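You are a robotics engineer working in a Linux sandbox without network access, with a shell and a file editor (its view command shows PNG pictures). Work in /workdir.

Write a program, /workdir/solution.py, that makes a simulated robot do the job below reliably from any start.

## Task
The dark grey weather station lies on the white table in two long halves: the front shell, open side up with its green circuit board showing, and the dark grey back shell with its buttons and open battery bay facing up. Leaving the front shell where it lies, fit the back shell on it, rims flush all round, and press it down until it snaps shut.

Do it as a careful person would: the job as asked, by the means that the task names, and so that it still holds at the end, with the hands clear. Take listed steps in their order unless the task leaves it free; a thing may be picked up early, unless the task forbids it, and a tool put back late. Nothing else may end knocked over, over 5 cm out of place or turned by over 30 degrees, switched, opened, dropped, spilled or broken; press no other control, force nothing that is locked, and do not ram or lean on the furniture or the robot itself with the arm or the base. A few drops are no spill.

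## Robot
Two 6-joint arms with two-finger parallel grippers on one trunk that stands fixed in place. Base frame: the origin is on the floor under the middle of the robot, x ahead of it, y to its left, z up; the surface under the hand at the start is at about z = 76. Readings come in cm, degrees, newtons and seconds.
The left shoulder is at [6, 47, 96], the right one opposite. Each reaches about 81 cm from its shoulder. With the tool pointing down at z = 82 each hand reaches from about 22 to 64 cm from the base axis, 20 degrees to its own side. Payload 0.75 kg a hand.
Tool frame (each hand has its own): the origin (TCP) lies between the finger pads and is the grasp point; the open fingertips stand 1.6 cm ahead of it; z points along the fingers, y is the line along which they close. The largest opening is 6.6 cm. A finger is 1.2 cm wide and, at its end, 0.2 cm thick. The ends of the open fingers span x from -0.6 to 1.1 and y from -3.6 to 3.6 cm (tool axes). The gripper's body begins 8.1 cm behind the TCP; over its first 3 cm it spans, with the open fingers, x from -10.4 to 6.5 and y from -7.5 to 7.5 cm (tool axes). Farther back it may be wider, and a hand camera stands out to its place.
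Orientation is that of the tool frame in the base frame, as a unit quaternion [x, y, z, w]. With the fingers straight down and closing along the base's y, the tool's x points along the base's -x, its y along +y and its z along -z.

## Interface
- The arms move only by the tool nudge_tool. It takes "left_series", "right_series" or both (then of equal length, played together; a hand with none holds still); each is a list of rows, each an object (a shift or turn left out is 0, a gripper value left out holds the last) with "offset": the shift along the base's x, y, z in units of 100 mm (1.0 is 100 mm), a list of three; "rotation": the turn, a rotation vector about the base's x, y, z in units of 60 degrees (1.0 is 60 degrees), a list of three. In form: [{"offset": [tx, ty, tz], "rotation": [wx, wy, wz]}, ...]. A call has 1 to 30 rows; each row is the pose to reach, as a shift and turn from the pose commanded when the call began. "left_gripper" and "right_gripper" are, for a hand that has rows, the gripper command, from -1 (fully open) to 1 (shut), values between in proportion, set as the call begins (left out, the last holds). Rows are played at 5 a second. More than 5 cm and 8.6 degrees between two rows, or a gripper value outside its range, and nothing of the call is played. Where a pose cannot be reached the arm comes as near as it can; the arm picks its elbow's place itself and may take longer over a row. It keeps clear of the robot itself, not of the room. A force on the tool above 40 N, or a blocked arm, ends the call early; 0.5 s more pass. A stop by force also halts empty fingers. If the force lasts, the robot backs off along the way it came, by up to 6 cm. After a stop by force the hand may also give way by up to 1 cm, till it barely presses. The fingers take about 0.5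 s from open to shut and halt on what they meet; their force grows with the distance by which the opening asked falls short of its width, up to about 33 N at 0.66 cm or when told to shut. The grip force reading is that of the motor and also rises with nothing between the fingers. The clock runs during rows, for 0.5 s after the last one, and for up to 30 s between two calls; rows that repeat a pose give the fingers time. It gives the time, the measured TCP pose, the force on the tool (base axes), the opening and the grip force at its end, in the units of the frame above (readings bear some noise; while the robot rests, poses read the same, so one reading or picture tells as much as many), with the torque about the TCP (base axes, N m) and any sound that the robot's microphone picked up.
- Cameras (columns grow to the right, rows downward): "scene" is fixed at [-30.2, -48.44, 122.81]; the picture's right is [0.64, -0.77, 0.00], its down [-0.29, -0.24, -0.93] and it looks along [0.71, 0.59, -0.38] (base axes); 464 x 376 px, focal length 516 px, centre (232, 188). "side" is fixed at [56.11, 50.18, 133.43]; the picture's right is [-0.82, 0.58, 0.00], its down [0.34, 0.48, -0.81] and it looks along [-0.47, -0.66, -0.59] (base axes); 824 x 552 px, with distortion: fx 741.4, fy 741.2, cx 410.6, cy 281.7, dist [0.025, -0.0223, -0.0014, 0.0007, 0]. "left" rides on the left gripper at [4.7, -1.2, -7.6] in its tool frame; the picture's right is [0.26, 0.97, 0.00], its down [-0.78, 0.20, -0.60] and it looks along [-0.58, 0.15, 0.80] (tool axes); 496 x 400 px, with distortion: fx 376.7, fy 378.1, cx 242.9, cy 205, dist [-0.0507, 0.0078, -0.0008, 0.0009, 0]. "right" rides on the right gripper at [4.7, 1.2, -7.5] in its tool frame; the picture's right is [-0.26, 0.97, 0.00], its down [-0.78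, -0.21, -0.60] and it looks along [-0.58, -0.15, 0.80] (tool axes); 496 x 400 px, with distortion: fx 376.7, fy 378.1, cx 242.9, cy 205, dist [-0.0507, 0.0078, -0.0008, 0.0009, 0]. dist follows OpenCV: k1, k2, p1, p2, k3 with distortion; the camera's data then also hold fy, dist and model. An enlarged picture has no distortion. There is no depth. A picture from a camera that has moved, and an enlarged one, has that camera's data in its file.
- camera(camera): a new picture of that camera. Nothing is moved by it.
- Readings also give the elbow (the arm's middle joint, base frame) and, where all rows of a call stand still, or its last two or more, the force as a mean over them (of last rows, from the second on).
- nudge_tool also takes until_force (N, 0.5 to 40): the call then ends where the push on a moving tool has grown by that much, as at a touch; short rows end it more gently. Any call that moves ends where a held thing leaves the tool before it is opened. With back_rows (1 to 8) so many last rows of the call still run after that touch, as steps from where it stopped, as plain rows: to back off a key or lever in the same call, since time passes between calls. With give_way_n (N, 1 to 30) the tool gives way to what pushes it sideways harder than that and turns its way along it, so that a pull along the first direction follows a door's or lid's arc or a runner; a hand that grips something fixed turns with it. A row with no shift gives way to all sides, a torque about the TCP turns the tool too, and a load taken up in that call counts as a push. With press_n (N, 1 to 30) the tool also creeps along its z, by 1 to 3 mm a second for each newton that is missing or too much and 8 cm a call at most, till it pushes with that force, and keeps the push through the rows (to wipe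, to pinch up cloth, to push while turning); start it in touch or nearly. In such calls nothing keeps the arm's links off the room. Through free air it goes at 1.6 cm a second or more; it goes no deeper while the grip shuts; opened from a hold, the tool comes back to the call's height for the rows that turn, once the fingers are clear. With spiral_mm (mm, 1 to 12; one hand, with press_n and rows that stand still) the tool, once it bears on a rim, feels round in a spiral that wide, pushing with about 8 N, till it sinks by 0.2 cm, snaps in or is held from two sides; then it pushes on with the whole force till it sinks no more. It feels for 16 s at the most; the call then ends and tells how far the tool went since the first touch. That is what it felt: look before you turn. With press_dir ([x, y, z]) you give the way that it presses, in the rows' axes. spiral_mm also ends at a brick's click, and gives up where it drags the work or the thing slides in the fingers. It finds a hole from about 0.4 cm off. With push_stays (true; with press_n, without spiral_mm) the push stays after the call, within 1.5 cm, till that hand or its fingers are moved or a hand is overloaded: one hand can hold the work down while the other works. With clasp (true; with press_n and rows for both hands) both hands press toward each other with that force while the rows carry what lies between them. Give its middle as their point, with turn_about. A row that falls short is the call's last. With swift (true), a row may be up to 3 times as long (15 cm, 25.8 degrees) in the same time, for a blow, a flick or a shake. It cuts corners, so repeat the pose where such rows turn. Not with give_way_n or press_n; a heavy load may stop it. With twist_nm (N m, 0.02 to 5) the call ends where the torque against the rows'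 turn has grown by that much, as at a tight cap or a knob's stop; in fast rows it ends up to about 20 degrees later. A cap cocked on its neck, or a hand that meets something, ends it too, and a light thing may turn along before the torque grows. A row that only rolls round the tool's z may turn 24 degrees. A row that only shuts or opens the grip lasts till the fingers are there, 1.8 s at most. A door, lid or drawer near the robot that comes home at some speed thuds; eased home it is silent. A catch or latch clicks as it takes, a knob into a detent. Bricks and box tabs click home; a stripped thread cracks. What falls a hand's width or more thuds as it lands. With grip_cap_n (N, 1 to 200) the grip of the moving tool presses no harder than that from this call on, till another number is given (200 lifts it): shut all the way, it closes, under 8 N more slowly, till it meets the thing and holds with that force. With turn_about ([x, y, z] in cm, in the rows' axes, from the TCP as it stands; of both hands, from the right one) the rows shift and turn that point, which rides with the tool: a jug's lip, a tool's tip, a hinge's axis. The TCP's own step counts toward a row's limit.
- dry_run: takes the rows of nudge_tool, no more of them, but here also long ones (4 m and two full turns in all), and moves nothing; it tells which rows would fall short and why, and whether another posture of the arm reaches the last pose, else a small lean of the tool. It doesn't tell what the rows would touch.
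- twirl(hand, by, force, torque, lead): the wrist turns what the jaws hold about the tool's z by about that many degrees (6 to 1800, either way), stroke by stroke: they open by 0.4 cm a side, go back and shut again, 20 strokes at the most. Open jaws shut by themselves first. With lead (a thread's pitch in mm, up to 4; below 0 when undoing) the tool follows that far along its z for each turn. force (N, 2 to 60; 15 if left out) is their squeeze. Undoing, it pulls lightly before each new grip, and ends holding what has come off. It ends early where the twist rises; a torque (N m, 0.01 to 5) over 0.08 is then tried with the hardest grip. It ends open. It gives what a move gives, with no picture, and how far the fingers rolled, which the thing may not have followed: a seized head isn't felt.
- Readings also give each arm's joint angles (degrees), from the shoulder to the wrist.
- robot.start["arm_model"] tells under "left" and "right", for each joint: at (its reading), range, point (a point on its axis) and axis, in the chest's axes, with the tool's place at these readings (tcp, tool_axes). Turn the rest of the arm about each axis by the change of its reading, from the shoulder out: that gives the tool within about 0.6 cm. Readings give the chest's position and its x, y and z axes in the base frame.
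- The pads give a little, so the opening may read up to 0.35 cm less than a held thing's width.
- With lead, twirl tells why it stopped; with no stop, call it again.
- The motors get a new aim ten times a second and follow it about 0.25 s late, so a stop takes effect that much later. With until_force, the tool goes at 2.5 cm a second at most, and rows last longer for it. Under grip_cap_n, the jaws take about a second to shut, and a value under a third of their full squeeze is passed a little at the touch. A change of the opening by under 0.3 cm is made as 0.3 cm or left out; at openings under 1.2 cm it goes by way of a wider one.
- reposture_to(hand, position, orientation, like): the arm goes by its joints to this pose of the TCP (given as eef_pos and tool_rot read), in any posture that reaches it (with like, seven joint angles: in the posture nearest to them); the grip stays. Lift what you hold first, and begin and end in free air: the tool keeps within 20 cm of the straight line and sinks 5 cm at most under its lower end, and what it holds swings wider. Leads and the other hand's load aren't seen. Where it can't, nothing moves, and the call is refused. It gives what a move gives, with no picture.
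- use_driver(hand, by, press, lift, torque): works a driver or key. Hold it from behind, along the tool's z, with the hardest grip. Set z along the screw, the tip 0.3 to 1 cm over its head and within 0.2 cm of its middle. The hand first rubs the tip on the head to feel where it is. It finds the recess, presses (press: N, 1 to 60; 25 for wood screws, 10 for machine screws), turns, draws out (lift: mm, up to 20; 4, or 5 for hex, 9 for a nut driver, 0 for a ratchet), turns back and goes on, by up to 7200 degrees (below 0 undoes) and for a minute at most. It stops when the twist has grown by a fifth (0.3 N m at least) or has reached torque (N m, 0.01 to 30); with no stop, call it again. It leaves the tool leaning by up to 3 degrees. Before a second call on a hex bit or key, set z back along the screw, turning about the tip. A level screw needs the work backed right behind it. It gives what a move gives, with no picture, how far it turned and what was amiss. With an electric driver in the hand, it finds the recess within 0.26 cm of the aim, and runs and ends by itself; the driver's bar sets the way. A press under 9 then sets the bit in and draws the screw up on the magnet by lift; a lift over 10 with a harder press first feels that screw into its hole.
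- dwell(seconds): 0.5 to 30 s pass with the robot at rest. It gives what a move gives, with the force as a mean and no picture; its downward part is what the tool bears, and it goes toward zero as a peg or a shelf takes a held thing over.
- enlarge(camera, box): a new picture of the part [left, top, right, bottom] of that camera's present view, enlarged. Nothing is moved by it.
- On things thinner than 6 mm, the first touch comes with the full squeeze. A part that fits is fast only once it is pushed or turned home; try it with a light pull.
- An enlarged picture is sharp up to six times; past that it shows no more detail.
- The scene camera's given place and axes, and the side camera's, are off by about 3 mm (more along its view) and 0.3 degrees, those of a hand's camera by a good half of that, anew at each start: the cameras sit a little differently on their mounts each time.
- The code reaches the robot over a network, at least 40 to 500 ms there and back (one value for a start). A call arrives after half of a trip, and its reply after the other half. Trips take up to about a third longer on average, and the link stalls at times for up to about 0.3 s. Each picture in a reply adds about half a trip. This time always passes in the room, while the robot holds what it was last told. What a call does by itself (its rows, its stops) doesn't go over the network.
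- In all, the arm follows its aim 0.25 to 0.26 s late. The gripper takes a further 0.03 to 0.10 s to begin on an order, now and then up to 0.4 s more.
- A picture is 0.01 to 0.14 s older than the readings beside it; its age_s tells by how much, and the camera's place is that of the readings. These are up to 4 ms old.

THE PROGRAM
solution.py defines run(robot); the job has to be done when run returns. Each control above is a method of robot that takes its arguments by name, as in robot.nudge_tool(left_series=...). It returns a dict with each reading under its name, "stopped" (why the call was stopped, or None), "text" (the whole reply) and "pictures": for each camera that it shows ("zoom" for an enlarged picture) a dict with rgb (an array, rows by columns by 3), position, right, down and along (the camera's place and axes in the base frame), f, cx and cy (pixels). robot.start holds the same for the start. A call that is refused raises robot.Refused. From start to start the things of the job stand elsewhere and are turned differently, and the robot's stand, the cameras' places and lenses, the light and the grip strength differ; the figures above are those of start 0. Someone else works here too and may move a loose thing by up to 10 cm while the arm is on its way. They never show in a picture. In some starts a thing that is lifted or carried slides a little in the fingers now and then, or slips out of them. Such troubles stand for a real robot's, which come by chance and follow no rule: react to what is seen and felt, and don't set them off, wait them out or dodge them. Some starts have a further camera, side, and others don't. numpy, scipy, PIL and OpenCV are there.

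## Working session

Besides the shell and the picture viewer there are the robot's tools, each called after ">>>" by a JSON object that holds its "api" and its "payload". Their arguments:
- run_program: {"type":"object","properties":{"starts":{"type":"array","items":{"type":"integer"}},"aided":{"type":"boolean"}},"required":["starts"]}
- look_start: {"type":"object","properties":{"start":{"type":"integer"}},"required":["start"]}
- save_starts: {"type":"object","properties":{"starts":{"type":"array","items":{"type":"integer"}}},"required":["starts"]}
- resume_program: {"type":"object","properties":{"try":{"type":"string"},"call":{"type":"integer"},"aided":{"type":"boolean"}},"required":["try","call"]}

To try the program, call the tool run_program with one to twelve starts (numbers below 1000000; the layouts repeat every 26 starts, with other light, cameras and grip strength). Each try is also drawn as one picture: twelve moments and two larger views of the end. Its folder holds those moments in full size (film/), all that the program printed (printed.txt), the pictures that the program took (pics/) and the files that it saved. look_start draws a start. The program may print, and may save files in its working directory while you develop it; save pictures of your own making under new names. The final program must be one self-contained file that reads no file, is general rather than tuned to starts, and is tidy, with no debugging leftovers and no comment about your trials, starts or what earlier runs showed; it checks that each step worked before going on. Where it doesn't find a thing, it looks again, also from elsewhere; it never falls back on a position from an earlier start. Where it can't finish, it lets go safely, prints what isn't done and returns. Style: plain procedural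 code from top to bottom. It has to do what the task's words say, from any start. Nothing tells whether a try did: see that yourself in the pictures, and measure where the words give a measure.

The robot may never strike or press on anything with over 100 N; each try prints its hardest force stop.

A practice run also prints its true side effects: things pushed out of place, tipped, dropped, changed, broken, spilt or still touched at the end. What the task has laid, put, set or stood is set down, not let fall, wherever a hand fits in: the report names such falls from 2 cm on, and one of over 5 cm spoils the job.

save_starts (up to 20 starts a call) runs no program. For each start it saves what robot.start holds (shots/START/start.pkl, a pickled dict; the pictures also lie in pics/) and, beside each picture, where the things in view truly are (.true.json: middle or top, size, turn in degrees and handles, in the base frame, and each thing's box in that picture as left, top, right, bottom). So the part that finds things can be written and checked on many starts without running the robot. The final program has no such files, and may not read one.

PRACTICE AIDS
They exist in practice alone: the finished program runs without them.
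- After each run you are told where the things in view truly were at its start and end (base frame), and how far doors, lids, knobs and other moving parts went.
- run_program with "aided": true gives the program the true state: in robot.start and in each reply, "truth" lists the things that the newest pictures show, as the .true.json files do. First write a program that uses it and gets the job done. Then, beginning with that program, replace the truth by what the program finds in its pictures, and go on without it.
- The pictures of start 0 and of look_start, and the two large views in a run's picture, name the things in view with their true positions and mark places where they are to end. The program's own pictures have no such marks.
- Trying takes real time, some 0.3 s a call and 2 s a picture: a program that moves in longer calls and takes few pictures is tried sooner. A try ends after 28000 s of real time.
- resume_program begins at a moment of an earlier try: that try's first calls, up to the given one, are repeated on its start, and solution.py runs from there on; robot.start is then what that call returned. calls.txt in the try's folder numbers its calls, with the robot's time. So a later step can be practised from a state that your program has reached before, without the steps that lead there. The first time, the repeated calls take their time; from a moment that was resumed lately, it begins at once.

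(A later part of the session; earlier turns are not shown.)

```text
truly, at the start (base frame, cm): grey station front shell middle [33.2, -13.3, 76.7], turned -94.0 degrees; grey station back shell middle [35.0, 15.0, 77.0], turned -90.0 degrees; grey station channel button middle [36.8, 10.5, 77.7], slid to -0.0 (shut 0.0, open 0.1); grey station unit button middle [35.6, 10.5, 77.8], slid to -0.0 (shut 0.0, open 0.1); grey station hour button middle [34.4, 10.5, 77.8], slid to -0.0 (shut 0.0, open 0.1); grey station second battery slot spring middle [34.3, 19.4, 77.0], slid to -0.0 (shut 0.0, open 0.2); grey station alarm button middle [33.2, 10.5, 77.8], slid to -0.0 (shut 0.0, open 0.1); grey station first battery slot spring middle [35.8, 24.3, 77.0], slid to -0.0 (shut 0.0, open 0.2); cross-head screwdriver middle [53.0, 14.5, 76.9], turned -70.0 degrees; plastic pry tool middle [48.8, 0.9, 76.3], turned -94.0 degrees; circuit brush middle [48.8, -35.3, 76.9], turned 86.0 degrees; sensor channel switch middle [62.4, 27.4, 78.9], slid to 0.0 (shut 0.0, open 1.6); sensor send button middle [65.2, 24.1, 78.7], slid to -0.0 (shut 0.0, open 0.1); outdoor sensor middle [63.5, 28.5, 77.3], turned -82.0 degrees; sensor cover middle [63.0, 32.1, 78.6], turned -82.0 degrees; weather station stand middle [67.8, 7.4, 78.9], turned -134.0 degrees
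truly, at the end (base frame, cm): grey station front shell middle [33.8, -12.6, 76.7], turned -95.0 degrees; grey station back shell middle [33.8, -12.6, 78.2], turned -94.0 degrees; grey station channel button middle [35.2, -17.2, 78.9], slid to -0.0 (shut 0.0, open 0.1); grey station unit button middle [34.0, -17.1, 78.9], slid to -0.0 (shut 0.0, open 0.1); grey station second battery slot spring middle [33.4, -8.1, 78.1], slid to -0.0 (shut 0.0, open 0.2); grey station hour button middle [32.8, -17.0, 78.9], slid to -0.0 (shut 0.0, open 0.1); grey station alarm button middle [31.6, -16.9, 78.9], slid to -0.0 (shut 0.0, open 0.1); grey station first battery slot spring middle [35.3, -3.3, 78.1], slid to -0.0 (shut 0.0, open 0.2); plastic pry tool middle [48.8, 0.9, 76.3], turned -94.0 degrees; cross-head screwdriver middle [53.0, 14.5, 76.9], turned -70.0 degrees; circuit brush middle [48.8, -35.3, 76.9], turned 86.0 degrees; stand cord middle [56.6, -40.8, 76.5]; weather station stand middle [67.8, 7.4, 78.9], turned -134.0 degrees; grey station battery cover middle [72.6, -25.9, 76.2], turned -154.0 degrees; screw tray middle [67.0, -38.5, 76.8], turned -95.0 degrees
truly, parts that move: grey station channel button slides from 0 (shut) to 1 (open) mm: -0 at the start, -0 to -0 on the way, -0 at the end; grey station unit button slides from 0 (shut) to 1 (open) mm: -0 at the start, -0 to -0 on the way, -0 at the end; grey station hour button slides from 0 (shut) to 1 (open) mm: -0 at the start, -0 to -0 on the way, -0 at the end; grey station second battery slot spring slides from 0 (shut) to 2 (open) mm: -0 at the start, -0 to -0 on the way, -0 at the end; grey station alarm button slides from 0 (shut) to 1 (open) mm: -0 at the start, -0 to -0 on the way, -0 at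 the end; grey station first battery slot spring slides from 0 (shut) to 2 (open) mm: -0 at the start, -0 to -0 on the way, -0 at the end; sensor channel switch slides from 0 (shut) to 16 (open) mm: 0 at the start, 0 to 0 on the way, 0 at the end; sensor send button slides from 0 (shut) to 1 (open) mm: -0 at the start, -0 to -0 on the way, -0 at the end
The back shell has snapped shut on the front shell.

start 520019: the program ran to its end; ended at 98 s after 46 calls; force stops 0; side effects: none; picture: runs/039_start520019/film.png
truly, at the start (base frame, cm): grey station front shell middle [35.4, -15.5, 76.7], turned -85.0 degrees; grey station channel button middle [36.8, 10.5, 77.7], slid to -0.0 (shut 0.0, open 0.1); grey station back shell middle [35.0, 15.0, 77.0], turned -90.0 degrees; grey station unit button middle [35.6, 10.5, 77.8], slid to -0.0 (shut 0.0, open 0.1); grey station hour button middle [34.4, 10.5, 77.8], slid to -0.0 (shut 0.0, open 0.1); grey station alarm button middle [33.2, 10.5, 77.8], slid to -0.0 (shut 0.0, open 0.1); grey station second battery slot spring middle [34.3, 19.4, 77.0], slid to -0.0 (shut 0.0, open 0.2); grey station first battery slot spring middle [35.8, 24.3, 77.0], slid to -0.0 (shut 0.0, open 0.2); cross-head screwdriver middle [53.0, 14.5, 76.9], turned -70.0 degrees; plastic pry tool middle [48.8, 0.9, 76.3], turned -94.0 degrees; grey station talk button middle [36.5, -27.3, 76.8], slid to -0.0 (shut 0.0, open 0.1); sensor channel switch middle [62.4, 27.4, 78.9], slid to 0.0 (shut 0.0, open 1.6); sensor send button middle [65.2, 24.1, 78.7], slid to -0.0 (shut 0.0, open 0.1); outdoor sensor middle [63.5, 28.5, 77.3], turned -82.0 degrees; sensor cover middle [63.0, 32.1, 78.6], turned -82.0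 degrees; weather station stand middle [67.8, 7.4, 78.9], turned -134.0 degrees
truly, at the end (base frame, cm): grey station front shell middle [35.5, -15.4, 76.7], turned -85.0 degrees; grey station back shell middle [35.5, -15.4, 78.2], turned -85.0 degrees; grey station unit button middle [36.5, -19.8, 78.9], slid to -0.0 (shut 0.0, open 0.1); grey station channel button middle [37.7, -19.7, 78.9], slid to -0.0 (shut 0.0, open 0.1); grey station hour button middle [35.3, -19.9, 78.9], slid to -0.0 (shut 0.0, open 0.1); grey station alarm button middle [34.1, -20.0, 78.9], slid to -0.0 (shut 0.0, open 0.1); grey station second battery slot spring middle [34.3, -11.0, 78.1], slid to -0.0 (shut 0.0, open 0.2); grey station first battery slot spring middle [35.3, -6.0, 78.1], slid to -0.0 (shut 0.0, open 0.2); grey station talk button middle [36.6, -27.2, 76.7], slid to -0.0 (shut 0.0, open 0.1); plastic pry tool middle [48.8, 0.9, 76.3], turned -94.0 degrees; circuit brush middle [48.8, -35.3, 76.9], turned 86.0 degrees; cross-head screwdriver middle [53.0, 14.5, 76.9], turned -70.0 degrees; stand cord middle [56.6, -40.8, 76.5]; screw tray middle [67.0, -38.5, 76.8], turned -95.0 degrees
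truly, parts that move: grey station channel button slides from 0 (shut) to 1 (open) mm: -0 at the start, -0 to -0 on the way, -0 at the end; grey station unit button slides from 0 (shut) to 1 (open) mm: -0 at the start, -0 to -0 on the way, -0 at the end; grey station hour button slides from 0 (shut) to 1 (open) mm: -0 at the start, -0 to -0 on the way, -0 at the end; grey station alarm button slides from 0 (shut) to 1 (open) mm: -0 at the start, -0 to -0 on the way, -0 at the end; grey station second battery slot spring slides from 0 (shut) to 2 (open) mm: -0 at the start, -0 to -0 on the way, -0 at the end; grey station first battery slot spring slides from 0 (shut) to 2 (open) mm: -0 at the start, -0 to -0 on the way, -0 at the end; grey station talk button slides from 0 (shut) to 1 (open) mm: -0 at the start, -0 to -0 on the way, -0 at the end; sensor channel switch slides from 0 (shut) to 16 (open) mm: 0 at the start, 0 to 0 on the way, 0 at the end
The back shell has snapped shut on the front shell.

start 650020: the program ran to its end; ended at 123 s after 49 calls; force stops 0; side effects: none; picture: runs/039_start650020/film.png
truly, at the start (base frame, cm): grey station front shell middle [36.7, -14.2, 76.7], turned -84.0 degrees; grey station alarm button middle [33.2, 10.5, 77.8], slid to -0.0 (shut 0.0, open 0.1); grey station hour button middle [34.4, 10.5, 77.8], slid to -0.0 (shut 0.0, open 0.1); grey station unit button middle [35.6, 10.5, 77.8], slid to -0.0 (shut 0.0, open 0.1); grey station back shell middle [35.0, 15.0, 77.0], turned -90.0 degrees; grey station channel button middle [36.8, 10.5, 77.7], slid to -0.0 (shut 0.0, open 0.1); grey station second battery slot spring middle [34.3, 19.4, 77.0], slid to -0.0 (shut 0.0, open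 0.2); grey station first battery slot spring middle [35.8, 24.3, 77.0], slid to -0.0 (shut 0.0, open 0.2); grey station talk button middle [37.9, -26.0, 76.8], slid to -0.0 (shut 0.0, open 0.1); cross-head screwdriver middle [53.0, 14.5, 76.9], turned -70.0 degrees; plastic pry tool middle [48.8, 0.9, 76.3], turned -94.0 degrees; circuit brush middle [48.8, -35.3, 76.9], turned 86.0 degrees; sensor channel switch middle [62.4, 27.4, 78.9], slid to 0.0 (shut 0.0, open 1.6); sensor send button middle [65.2, 24.1, 78.7], slid to -0.0 (shut 0.0, open 0.1); tester button middle [50.4, 43.4, 78.4], slid to -0.0 (shut 0.0, open 0.1); outdoor sensor middle [63.5, 28.5, 77.3], turned -82.0 degrees
truly, at the end (base frame, cm): grey station front shell middle [37.0, -13.9, 76.7], turned -84.0 degrees; grey station back shell middle [37.0, -13.9, 78.2], turned -84.0 degrees; grey station unit button middle [38.1, -18.3, 78.9], slid to -0.0 (shut 0.0, open 0.1); grey station channel button middle [39.3, -18.1, 78.9], slid to -0.0 (shut 0.0, open 0.1); grey station hour button middle [36.9, -18.4, 78.9], slid to -0.0 (shut 0.0, open 0.1); grey station second battery slot spring middle [35.8, -9.5, 78.1], slid to -0.0 (shut 0.0, open 0.2); grey station first battery slot spring middle [36.8, -4.5, 78.1], slid to -0.0 (shut 0.0, open 0.2); grey station talk button middle [38.2, -25.6, 76.7], slid to -0.0 (shut 0.0, open 0.1); plastic pry tool middle [48.8, 0.9, 76.3], turned -94.0 degrees; tester button middle [50.4, 43.4, 78.4], slid to -0.0 (shut 0.0, open 0.1); cross-head screwdriver middle [53.0, 14.5, 76.9], turned -70.0 degrees; circuit brush middle [48.8, -35.3, 76.9], turned 86.0 degrees; battery tester middle [52.0, 46.5, 77.1], turned -96.0 degrees; sensor cover middle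 [63.0, 32.1, 78.6], turned -82.0 degrees; outdoor sensor middle [63.5, 28.5, 77.3], turned -82.0 degrees; battery tester slot spring middle [52.6, 52.0, 77.9], slid to -0.0 (shut 0.0, open 0.2)
truly, parts that move: grey station alarm button slides from 0 (shut) to 1 (open) mm: -0 at the start, -0 to -0 on the way, -0 at the end; grey station hour button slides from 0 (shut) to 1 (open) mm: -0 at the start, -0 to -0 on the way, -0 at the end; grey station unit button slides from 0 (shut) to 1 (open) mm: -0 at the start, -0 to -0 on the way, -0 at the end; grey station channel button slides from 0 (shut) to 1 (open) mm: -0 at the start, -0 to -0 on the way, -0 at the end; grey station second battery slot spring slides from 0 (shut) to 2 (open) mm: -0 at the start, -0 to -0 on the way, -0 at the end; grey station first battery slot spring slides from 0 (shut) to 2 (open) mm: -0 at the start, -0 to -0 on the way, -0 at the end; grey station talk button slides from 0 (shut) to 1 (open) mm: -0 at the start, -0 to -0 on the way, -0 at the end; sensor channel switch slides from 0 (shut) to 16 (open) mm: 0 at the start, 0 to 0 on the way, 0 at the end
The back shell has snapped shut on the front shell.

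start 780021: the program ran to its end; ended at 113 s after 41 calls; force stops 0; side effects: none; picture: runs/039_start780021/film.png
truly, at the start (base frame, cm): grey station front shell middle [37.0, -18.3, 76.7], turned -99.0 degrees; grey station hour button middle [34.4, 5.5, 77.8], slid to -0.0 (shut 0.0, open 0.1); grey station alarm button middle [33.2, 5.5, 77.8], slid to -0.0 (shut 0.0, open 0.1); grey station unit button middle [35.6, 5.5, 77.8], slid to -0.0 (shut 0.0, open 0.1); grey station channel button middle [36.8, 5.5, 77.7], slid to -0.0 (shut 0.0, open 0.1); grey station back shell middle [35.0, 10.0, 77.0], turned -90.0 degrees; grey station second battery slot spring middle [34.3, 14.4, 77.0], slid to -0.0 (shut 0.0, open 0.2); grey station first battery slot spring middle [35.8, 19.3, 77.0], slid to -0.0 (shut 0.0, open 0.2); grey station talk button middle [35.2, -30.0, 76.8], slid to -0.0 (shut 0.0, open 0.1); cross-head screwdriver middle [53.0, 9.5, 76.9], turned -70.0 degrees; plastic pry tool middle [48.8, -4.1, 76.3], turned -94.0 degrees; circuit brush middle [48.8, -40.3, 76.9], turned 86.0 degrees; sensor channel switch middle [62.4, 22.4, 78.9], slid to 0.0 (shut 0.0, open 1.6); sensor send button middle [65.2, 19.1, 78.7], slid to -0.0 (shut 0.0, open 0.1); outdoor sensor middle [63.5, 23.5, 77.3], turned -82.0 degrees; sensor cover middle [63.0, 27.1, 78.6], turned -82.0 degrees
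truly, at the end (base frame, cm): grey station front shell middle [37.1, -18.2, 76.7], turned -99.0 degrees; grey station back shell middle [37.1, -18.2, 78.2], turned -99.0 degrees; grey station hour button middle [35.9, -22.5, 78.9], slid to -0.0 (shut 0.0, open 0.1); grey station unit button middle [37.0, -22.7, 78.9], slid to -0.0 (shut 0.0, open 0.1); grey station second battery slot spring middle [37.1, -13.7, 78.1], slid to -0.0 (shut 0.0, open 0.2); grey station alarm button middle [34.7, -22.3, 78.9], slid to -0.0 (shut 0.0, open 0.1); grey station channel button middle [38.2, -22.9, 78.9], slid to -0.0 (shut 0.0, open 0.1); grey station first battery slot spring middle [39.3, -9.0, 78.1], slid to -0.0 (shut 0.0, open 0.2); plastic pry tool middle [48.8, -4.1, 76.3], turned -94.0 degrees; battery tester middle [52.0, 41.5, 77.1], turned -96.0 degrees; circuit brush middle [48.8, -40.3, 76.9], turned 86.0 degrees; cross-head screwdriver middle [53.0, 9.5, 76.9], turned -70.0 degrees; case screw middle [65.8, -18.7, 76.1], turned -19.0 degrees; case screw middle [66.1, -19.1, 76.1], turned 145.0 degrees; sensor cover middle [63.0, 27.1, 78.6], turned -82.0 degrees; case screw middle [66.4, -19.5, 76.1], turned 160.0 degrees
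truly, parts that move: grey station hour button slides from 0 (shut) to 1 (open) mm: -0 at the start, -0 to -0 on the way, -0 at the end; grey station alarm button slides from 0 (shut) to 1 (open) mm: -0 at the start, -0 to -0 on the way, -0 at the end; grey station unit button slides from 0 (shut) to 1 (open) mm: -0 at the start, -0 to -0 on the way, -0 at the end; grey station channel button slides from 0 (shut) to 1 (open) mm: -0 at the start, -0 to -0 on the way, -0 at the end; grey station second battery slot spring slides from 0 (shut) to 2 (open) mm: -0 at the start, -0 to -0 on the way, -0 at the end; grey station first battery slot spring slides from 0 (shut) to 2 (open) mm: -0 at the start, -0 to -0 on the way, -0 at the end; grey station talk button slides from 0 (shut) to 1 (open) mm: -0 at the start, -0 to -0 on the way, -0 at the end; sensor channel switch slides from 0 (shut) to 16 (open) mm: 0 at the start, 0 to 0 on the way, 0 at the end
The back shell has snapped shut on the front shell.

start 910022: the program ran to its end; ended at 89 s after 40 calls; force stops 0; side effects: none; picture: runs/039_start910022/film.png
truly, at the start (base frame, cm): grey station front shell middle [35.4, -14.7, 76.7], turned -84.0 degrees; cross-head screwdriver middle [53.0, 19.5, 76.9], turned -70.0 degrees; grey station back shell middle [35.0, 20.0, 77.0], turned -90.0 degrees; grey station channel button middle [36.8, 15.5, 77.7], slid to -0.0 (shut 0.0, open 0.1); grey station second battery slot spring middle [34.3, 24.4, 77.0], slid to -0.0 (shut 0.0, open 0.2); grey station first battery slot spring middle [35.8, 29.3, 77.0], slid to -0.0 (shut 0.0, open 0.2); grey station unit button middle [35.6, 15.5, 77.8], slid to -0.0 (shut 0.0, open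 0.1); grey station alarm button middle [33.2, 15.5, 77.8], slid to -0.0 (shut 0.0, open 0.1); sensor channel switch middle [62.4, 32.4, 78.9], slid to 0.0 (shut 0.0, open 1.6); plastic pry tool middle [48.8, 5.9, 76.3], turned -94.0 degrees; grey station talk button middle [36.6, -26.5, 76.8], slid to -0.0 (shut 0.0, open 0.1); sensor send button middle [65.2, 29.1, 78.7], slid to -0.0 (shut 0.0, open 0.1); outdoor sensor middle [63.5, 33.5, 77.3], turned -82.0 degrees; sensor cover middle [63.0, 37.1, 78.6], turned -82.0 degrees; tester button middle [50.4, 48.4, 78.4], slid to -0.0 (shut 0.0, open 0.1); weather station stand middle [67.8, 12.4, 78.9], turned -134.0 degrees
truly, at the end (base frame, cm): grey station front shell middle [35.6, -14.5, 76.7], turned -84.0 degrees; grey station back shell middle [35.6, -14.5, 78.2], turned -84.0 degrees; grey station unit button middle [36.6, -18.9, 78.9], slid to -0.0 (shut 0.0, open 0.1); grey station hour button middle [35.4, -19.0, 78.9], slid to -0.0 (shut 0.0, open 0.1); grey station channel button middle [37.8, -18.8, 78.9], slid to -0.0 (shut 0.0, open 0.1); grey station second battery slot spring middle [34.4, -10.1, 78.1], slid to -0.0 (shut 0.0, open 0.2); grey station first battery slot spring middle [35.4, -5.1, 78.1], slid to -0.0 (shut 0.0, open 0.2); circuit brush middle [48.8, -30.3, 76.9], turned 86.0 degrees; cross-head screwdriver middle [53.0, 19.5, 76.9], turned -70.0 degrees; plastic pry tool middle [48.8, 5.9, 76.3], turned -94.0 degrees; tester button middle [50.4, 48.4, 78.4], slid to -0.0 (shut 0.0, open 0.1); sensor cover middle [63.0, 37.1, 78.6], turned -82.0 degrees; battery tester middle [52.0, 51.5, 77.1], turned -96.0 degrees; outdoor sensor middle [63.5, 33.5, 77.3], turned -82.0 degrees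; stand cord middle [56.6, -35.8, 76.5]; screw tray middle [67.0, -33.5, 76.8], turned -95.0 degrees
truly, parts that move: grey station channel button slides from 0 (shut) to 1 (open) mm: -0 at the start, -0 to -0 on the way, -0 at the end; grey station second battery slot spring slides from 0 (shut) to 2 (open) mm: -0 at the start, -0 to -0 on the way, -0 at the end; grey station first battery slot spring slides from 0 (shut) to 2 (open) mm: -0 at the start, -0 to -0 on the way, -0 at the end; grey station unit button slides from 0 (shut) to 1 (open) mm: -0 at the start, -0 to -0 on the way, -0 at the end; grey station alarm button slides from 0 (shut) to 1 (open) mm: -0 at the start, -0 to -0 on the way, -0 at the end; sensor channel switch slides from 0 (shut) to 16 (open) mm: 0 at the start, 0 to 0 on the way, 0 at the end; grey station talk button slides from 0 (shut) to 1 (open) mm: -0 at the start, -0 to -0 on the way, -0 at the end; sensor send button slides from 0 (shut) to 1 (open) mm: -0 at the start, -0 to -0 on the way, -0 at the end
The back shell has snapped shut on the front shell.

start 936023: the program ran to its end; ended at 93 s after 46 calls; force stops 0; side effects: none; picture: runs/039_start936023/film.png
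truly, at the start (base frame, cm): grey station front shell middle [33.7, -14.8, 76.7], turned -92.0 degrees; grey station back shell middle [35.0, 15.0, 77.0], turned -90.0 degrees; grey station first battery slot spring middle [35.8, 24.3, 77.0], slid to -0.0 (shut 0.0, open 0.2); grey station channel button middle [36.8, 10.5, 77.7], slid to -0.0 (shut 0.0, open 0.1); grey station unit button middle [35.6, 10.5, 77.8], slid to -0.0 (shut 0.0, open 0.1); grey station hour button middle [34.4, 10.5, 77.8], slid to -0.0 (shut 0.0, open 0.1); cross-head screwdriver middle [53.0, 14.5, 76.9], turned -70.0 degrees; grey station alarm button middle [33.2, 10.5, 77.8], slid to -0.0 (shut 0.0, open 0.1); grey station talk button middle [33.2, -26.6, 76.8], slid to -0.0 (shut 0.0, open 0.1); plastic pry tool middle [48.8, 0.9, 76.3], turned -94.0 degrees; sensor channel switch middle [62.4, 27.4, 78.9], slid to 0.0 (shut 0.0, open 1.6); sensor send button middle [65.2, 24.1, 78.7], slid to -0.0 (shut 0.0, open 0.1); outdoor sensor middle [63.5, 28.5, 77.3], turned -82.0 degrees; sensor cover middle [63.0, 32.1, 78.6], turned -82.0 degrees; tester button middle [50.4, 43.4, 78.4], slid to -0.0 (shut 0.0, open 0.1); weather station stand middle [67.8, 7.4, 78.9], turned -134.0 degrees
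truly, at the end (base frame, cm): grey station front shell middle [33.7, -14.8, 76.7], turned -92.0 degrees; grey station back shell middle [33.7, -14.8, 78.2], turned -92.0 degrees; grey station channel button middle [35.3, -19.3, 78.9], slid to -0.0 (shut 0.0, open 0.1); grey station unit button middle [34.1, -19.3, 78.9], slid to -0.0 (shut 0.0, open 0.1); grey station hour button middle [32.9, -19.2, 78.9], slid to -0.0 (shut 0.0, open 0.1); grey station second battery slot spring middle [33.1, -10.3, 78.1], slid to -0.0 (shut 0.0, open 0.2); grey station alarm button middle [31.7, -19.2, 78.9], slid to -0.0 (shut 0.0, open 0.1); grey station first battery slot spring middle [34.8, -5.5, 78.1], slid to -0.0 (shut 0.0, open 0.2); grey station talk button middle [33.3, -26.6, 76.7], slid to -0.0 (shut 0.0, open 0.1); plastic pry tool middle [48.8, 0.9, 76.3], turned -94.0 degrees; tester button middle [50.4, 43.4, 78.4], slid to -0.0 (shut 0.0, open 0.1); circuit brush middle [48.8, -35.3, 76.9], turned 86.0 degrees; cross-head screwdriver middle [53.0, 14.5, 76.9], turned -70.0 degrees; battery tester middle [52.0, 46.5, 77.1], turned -96.0 degrees; sensor channel switch middle [62.4, 27.4, 78.9], slid to 0.0 (shut 0.0, open 1.6); sensor cover middle [63.0, 32.1, 78.6], turned -82.0 degrees
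truly, parts that move: grey station first battery slot spring slides from 0 (shut) to 2 (open) mm: -0 at the start, -0 to -0 on the way, -0 at the end; grey station channel button slides from 0 (shut) to 1 (open) mm: -0 at the start, -0 to -0 on the way, -0 at the end; grey station unit button slides from 0 (shut) to 1 (open) mm: -0 at the start, -0 to -0 on the way, -0 at the end; grey station hour button slides from 0 (shut) to 1 (open) mm: -0 at the start, -0 to -0 on the way, -0 at the end; grey station alarm button slides from 0 (shut) to 1 (open) mm: -0 at the start, -0 to -0 on the way, -0 at the end; grey station talk button slides from 0 (shut) to 1 (open) mm: -0 at the start, -0 to -0 on the way, -0 at the end; sensor channel switch slides from 0 (shut) to 16 (open) mm: 0 at the start, 0 to 0 on the way, 0 at the end; sensor send button slides from 0 (shut) to 1 (open) mm: -0 at the start, -0 to -0 on the way, -0 at the end
The back shell has snapped shut on the front shell.
```

```bash
cd /workdir/runs/039_start78014/pics; python - <<'EOF'
import cv2,numpy as np,glob
r=sorted(glob.glob('*_right.png')); l=sorted(glob.glob('*_left.png'))
n=lambda f:int(f[:3])
second=[f for f in l if n(f)>30][0]
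first=[f for f in r if n(f)<n(second)]
picks=[first[-2],first[-1],second,r[-1]]
ims=[]
for f in picks:
    im=cv2.imread(f); im=(255*(im/255.)**.6).astype(np.uint8)[0:340,120:380]
    im=cv2.resize(im,None,fx=1.35,fy=1.35,interpolation=cv2.INTER_CUBIC); cv2.putText(im,f,(5,15),0,.5,(0,0,255)); ims.append(im)
cv2.imwrite('/workdir/v1.png',np.hstack(ims)); print(picks)
EOF
cd /workdir; cat runs/03[89]*/printed.txt | sort | uniq -c; cmp solution.py dev/solution_final1.py && echo same
```

```text
['034_right.png', '041_right.png', '056_left.png', '093_right.png']
      2 Setback: the shells have not snapped under the press
     24 The back shell has snapped shut on the front shell.
same
```

View /workdir/v1.png

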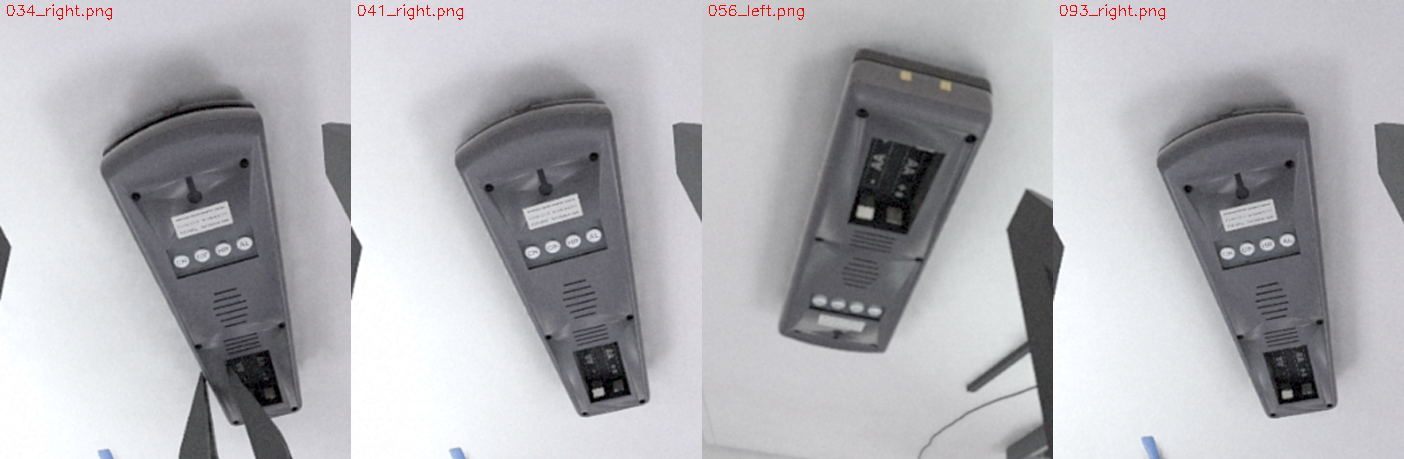

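>>> {"api": "run_program", "payload": {"starts": [442024,728025]}}

```text
start 442024: the program ran to its end; ended at 83 s after 40 calls; force stops 0; side effects: none; picture: runs/040_start442024/film.png
truly, at the start (base frame, cm): grey station front shell middle [41.9, -11.4, 76.7], turned -83.0 degrees; grey station alarm button middle [38.2, 15.5, 77.8], slid to -0.0 (shut 0.0, open 0.1); grey station hour button middle [39.4, 15.5, 77.8], slid to -0.0 (shut 0.0, open 0.1); grey station unit button middle [40.6, 15.5, 77.8], slid to -0.0 (shut 0.0, open 0.1); grey station channel button middle [41.8, 15.5, 77.7], slid to -0.0 (shut 0.0, open 0.1); grey station back shell middle [40.0, 20.0, 77.0], turned -90.0 degrees; grey station second battery slot spring middle [39.3, 24.4, 77.0], slid to -0.0 (shut 0.0, open 0.2); grey station first battery slot spring middle [40.8, 29.4, 77.0], slid to -0.0 (shut 0.0, open 0.2); grey station talk button middle [43.3, -23.2, 76.8], slid to -0.0 (shut 0.0, open 0.1); plastic pry tool middle [53.8, 5.9, 76.3], turned -94.0 degrees; cross-head screwdriver middle [58.0, 19.5, 76.9], turned -70.0 degrees; circuit brush middle [53.8, -30.2, 76.9], turned 86.0 degrees
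truly, at the end (base frame, cm): grey station front shell middle [42.1, -11.0, 76.7], turned -83.0 degrees; grey station back shell middle [42.1, -11.0, 78.2], turned -83.0 degrees; grey station unit button middle [43.3, -15.4, 78.9], slid to -0.0 (shut 0.0, open 0.1); grey station channel button middle [44.4, -15.3, 78.9], slid to -0.0 (shut 0.0, open 0.1); grey station hour button middle [42.1, -15.6, 78.9], slid to -0.0 (shut 0.0, open 0.1); grey station alarm button middle [40.9, -15.7, 78.9], slid to -0.0 (shut 0.0, open 0.1); grey station second battery slot spring middle [40.9, -6.7, 78.1], slid to -0.0 (shut 0.0, open 0.2); grey station first battery slot spring middle [41.8, -1.6, 78.1], slid to -0.0 (shut 0.0, open 0.2); grey station talk button middle [43.5, -22.8, 76.7], slid to -0.0 (shut 0.0, open 0.1); plastic pry tool middle [53.8, 5.9, 76.3], turned -94.0 degrees; circuit brush middle [53.8, -30.2, 76.9], turned 86.0 degrees; cross-head screwdriver middle [58.0, 19.5, 76.9], turned -70.0 degrees; tester button middle [55.4, 48.5, 78.4], slid to -0.0 (shut 0.0, open 0.1); sensor channel switch middle [67.4, 32.4, 78.9], slid to 0.0 (shut 0.0, open 1.6); sensor cover middle [68.0, 37.1, 78.6], turned -82.0 degrees; battery tester middle [57.0, 51.5, 77.1], turned -96.0 degrees
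truly, parts that move: grey station alarm button slides from 0 (shut) to 1 (open) mm: -0 at the start, -0 to -0 on the way, -0 at the end; grey station hour button slides from 0 (shut) to 1 (open) mm: -0 at the start, -0 to -0 on the way, -0 at the end; grey station unit button slides from 0 (shut) to 1 (open) mm: -0 at the start, -0 to -0 on the way, -0 at the end; grey station channel button slides from 0 (shut) to 1 (open) mm: -0 at the start, -0 to -0 on the way, -0 at the end; grey station second battery slot spring slides from 0 (shut) to 2 (open) mm: -0 at the start, -0 to -0 on the way, -0 at the end; grey station first battery slot spring slides from 0 (shut) to 2 (open) mm: -0 at the start, -0 to -0 on the way, -0 at the end; grey station talk button slides from 0 (shut) to 1 (open) mm: -0 at the start, -0 to -0 on the way, -0 at the end; tester button slides from 0 (shut) to 1 (open) mm: -0 at the start, -0 to -0 on the way, -0 at the end
The back shell has snapped shut on the front shell.

start 728025: the program ran to its end; ended at 101 s after 39 calls; force stops 0; side effects: none; picture: runs/040_start728025/film.png
truly, at the start (base frame, cm): grey station front shell middle [38.1, -15.1, 76.7], turned -89.0 degrees; grey station talk button middle [38.3, -26.9, 76.8], slid to -0.0 (shut 0.0, open 0.1); grey station alarm button middle [38.2, 15.5, 77.8], slid to -0.0 (shut 0.0, open 0.1); grey station hour button middle [39.4, 15.5, 77.8], slid to -0.0 (shut 0.0, open 0.1); grey station unit button middle [40.6, 15.5, 77.8], slid to -0.0 (shut 0.0, open 0.1); grey station channel button middle [41.8, 15.5, 77.7], slid to -0.0 (shut 0.0, open 0.1); grey station back shell middle [40.0, 20.0, 77.0], turned -90.0 degrees; circuit brush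 middle [53.8, -30.2, 76.9], turned 86.0 degrees; grey station second battery slot spring middle [39.3, 24.4, 77.0], slid to -0.0 (shut 0.0, open 0.2); plastic pry tool middle [53.8, 5.9, 76.3], turned -94.0 degrees; stand cord middle [61.6, -35.7, 76.5]; cross-head screwdriver middle [58.0, 19.5, 76.9], turned -70.0 degrees; screw tray middle [72.0, -33.5, 76.8], turned -95.0 degrees; grey station battery cover middle [77.6, -20.9, 76.2], turned -154.0 degrees
truly, at the end (base frame, cm): grey station front shell middle [38.5, -14.7, 76.7], turned -89.0 degrees; grey station back shell middle [38.5, -14.7, 78.2], turned -89.0 degrees; grey station channel button middle [40.4, -19.2, 78.9], slid to -0.0 (shut 0.0, open 0.1); grey station unit button middle [39.2, -19.2, 78.9], slid to -0.0 (shut 0.0, open 0.1); grey station hour button middle [38.0, -19.3, 78.9], slid to -0.0 (shut 0.0, open 0.1); grey station alarm button middle [36.8, -19.3, 78.9], slid to -0.0 (shut 0.0, open 0.1); grey station second battery slot spring middle [37.7, -10.3, 78.1], slid to -0.0 (shut 0.0, open 0.2); grey station first battery slot spring middle [39.1, -5.4, 78.1], slid to -0.0 (shut 0.0, open 0.2); circuit brush middle [53.8, -30.2, 76.9], turned 86.0 degrees; plastic pry tool middle [53.8, 5.9, 76.3], turned -94.0 degrees; stand cord middle [61.6, -35.7, 76.5]; screw tray middle [72.0, -33.5, 76.8], turned -95.0 degrees; grey station battery cover middle [77.6, -20.9, 76.2], turned -154.0 degrees
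truly, parts that move: grey station talk button slides from 0 (shut) to 1 (open) mm: -0 at the start, -0 to -0 on the way, -0 at the end; grey station alarm button slides from 0 (shut) to 1 (open) mm: -0 at the start, -0 to -0 on the way, -0 at the end; grey station hour button slides from 0 (shut) to 1 (open) mm: -0 at the start, -0 to -0 on the way, -0 at the end; grey station unit button slides from 0 (shut) to 1 (open) mm: -0 at the start, -0 to -0 on the way, -0 at the end; grey station channel button slides from 0 (shut) to 1 (open) mm: -0 at the start, -0 to -0 on the way, -0 at the end; grey station second battery slot spring slides from 0 (shut) to 2 (open) mm: -0 at the start, -0 to -0 on the way, -0 at the end; charger start button slides from 0 (shut) to 1 (open) mm: -0 at the start, -0 to -0 on the way, -0 at the end; tester button slides from 0 (shut) to 1 (open) mm: -0 at the start, -0 to -0 on the way, -0 at the end
The back shell has snapped shut on the front shell.
```

```bash
cd /workdir/runs; for d in 038* 039* 040*; do python - "$d" <<'EOF'
import sys
L=[l.split() for l in open(sys.argv[1]+'/calls.txt') if l[0].isdigit()]
last=max(i for i,l in enumerate(L) if l[3]=='camera')
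print(sys.argv[1],'presses in last round:',len(L)-1-last-3, end=' | ')
EOF
done; echo; tail -14 039_start78014/calls.txt; sed -n 30,48p 039_start78014/calls.txt
```

```text
038_start2600 presses in last round: 3 | 038_start2601 presses in last round: 2 | 038_start2602 presses in last round: 1 | 038_start2603 presses in last round: 2 | 038_start2604 presses in last round: 2 | 038_start2605 presses in last round: 1 | 038_start2606 presses in last round: 2 | 038_start2607 presses in last round: 1 | 038_start2608 presses in last round: 2 | 038_start2609 presses in last round: 3 | 038_start2610 presses in last round: 2 | 038_start2611 presses in last round: 3 | 039_start104015 presses in last round: 2 | 039_start130016 presses in last round: 2 | 039_start13012 presses in last round: 1 | 039_start260017 presses in last round: 1 | 039_start390018 presses in last round: 2 | 039_start520019 presses in last round: 1 | 039_start52013 presses in last round: 3 | 039_start650020 presses in last round: 2 | 039_start780021 presses in last round: 2 | 039_start78014 presses in last round: 3 | 039_start910022 presses in last round: 3 | 039_start936023 presses in last round: 1 | 040_start442024 presses in last round: 3 | 040_start728025 presses in last round: 2 | 
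66 136.0 s camera
67 139.9 s nudge_tool
68 140.0 s camera
69 142.8 s nudge_tool
70 144.6 s nudge_tool
71 146.6 s nudge_tool
72 151.9 s nudge_tool
73 152.0 s camera
74 155.3 s nudge_tool
75 157.1 s nudge_tool
76 160.6 s nudge_tool
77 164.2 s nudge_tool
78 167.7 s nudge_tool
79 170.7 s nudge_tool
30 60.0 s nudge_tool
31 65.6 s nudge_tool
32 65.7 s camera
33 68.7 s nudge_tool
34 70.5 s nudge_tool
35 74.1 s nudge_tool
36 77.6 s nudge_tool
37 81.2 s nudge_tool
38 84.8 s nudge_tool
39 87.8 s nudge_tool
40 89.3 s nudge_tool
41 91.9 s nudge_tool
42 94.9 s nudge_tool
43 95.0 s camera
44 98.0 s nudge_tool
45 98.0 s camera
46 102.6 s nudge_tool
47 102.7 s camera
48 104.4 s nudge_tool
```

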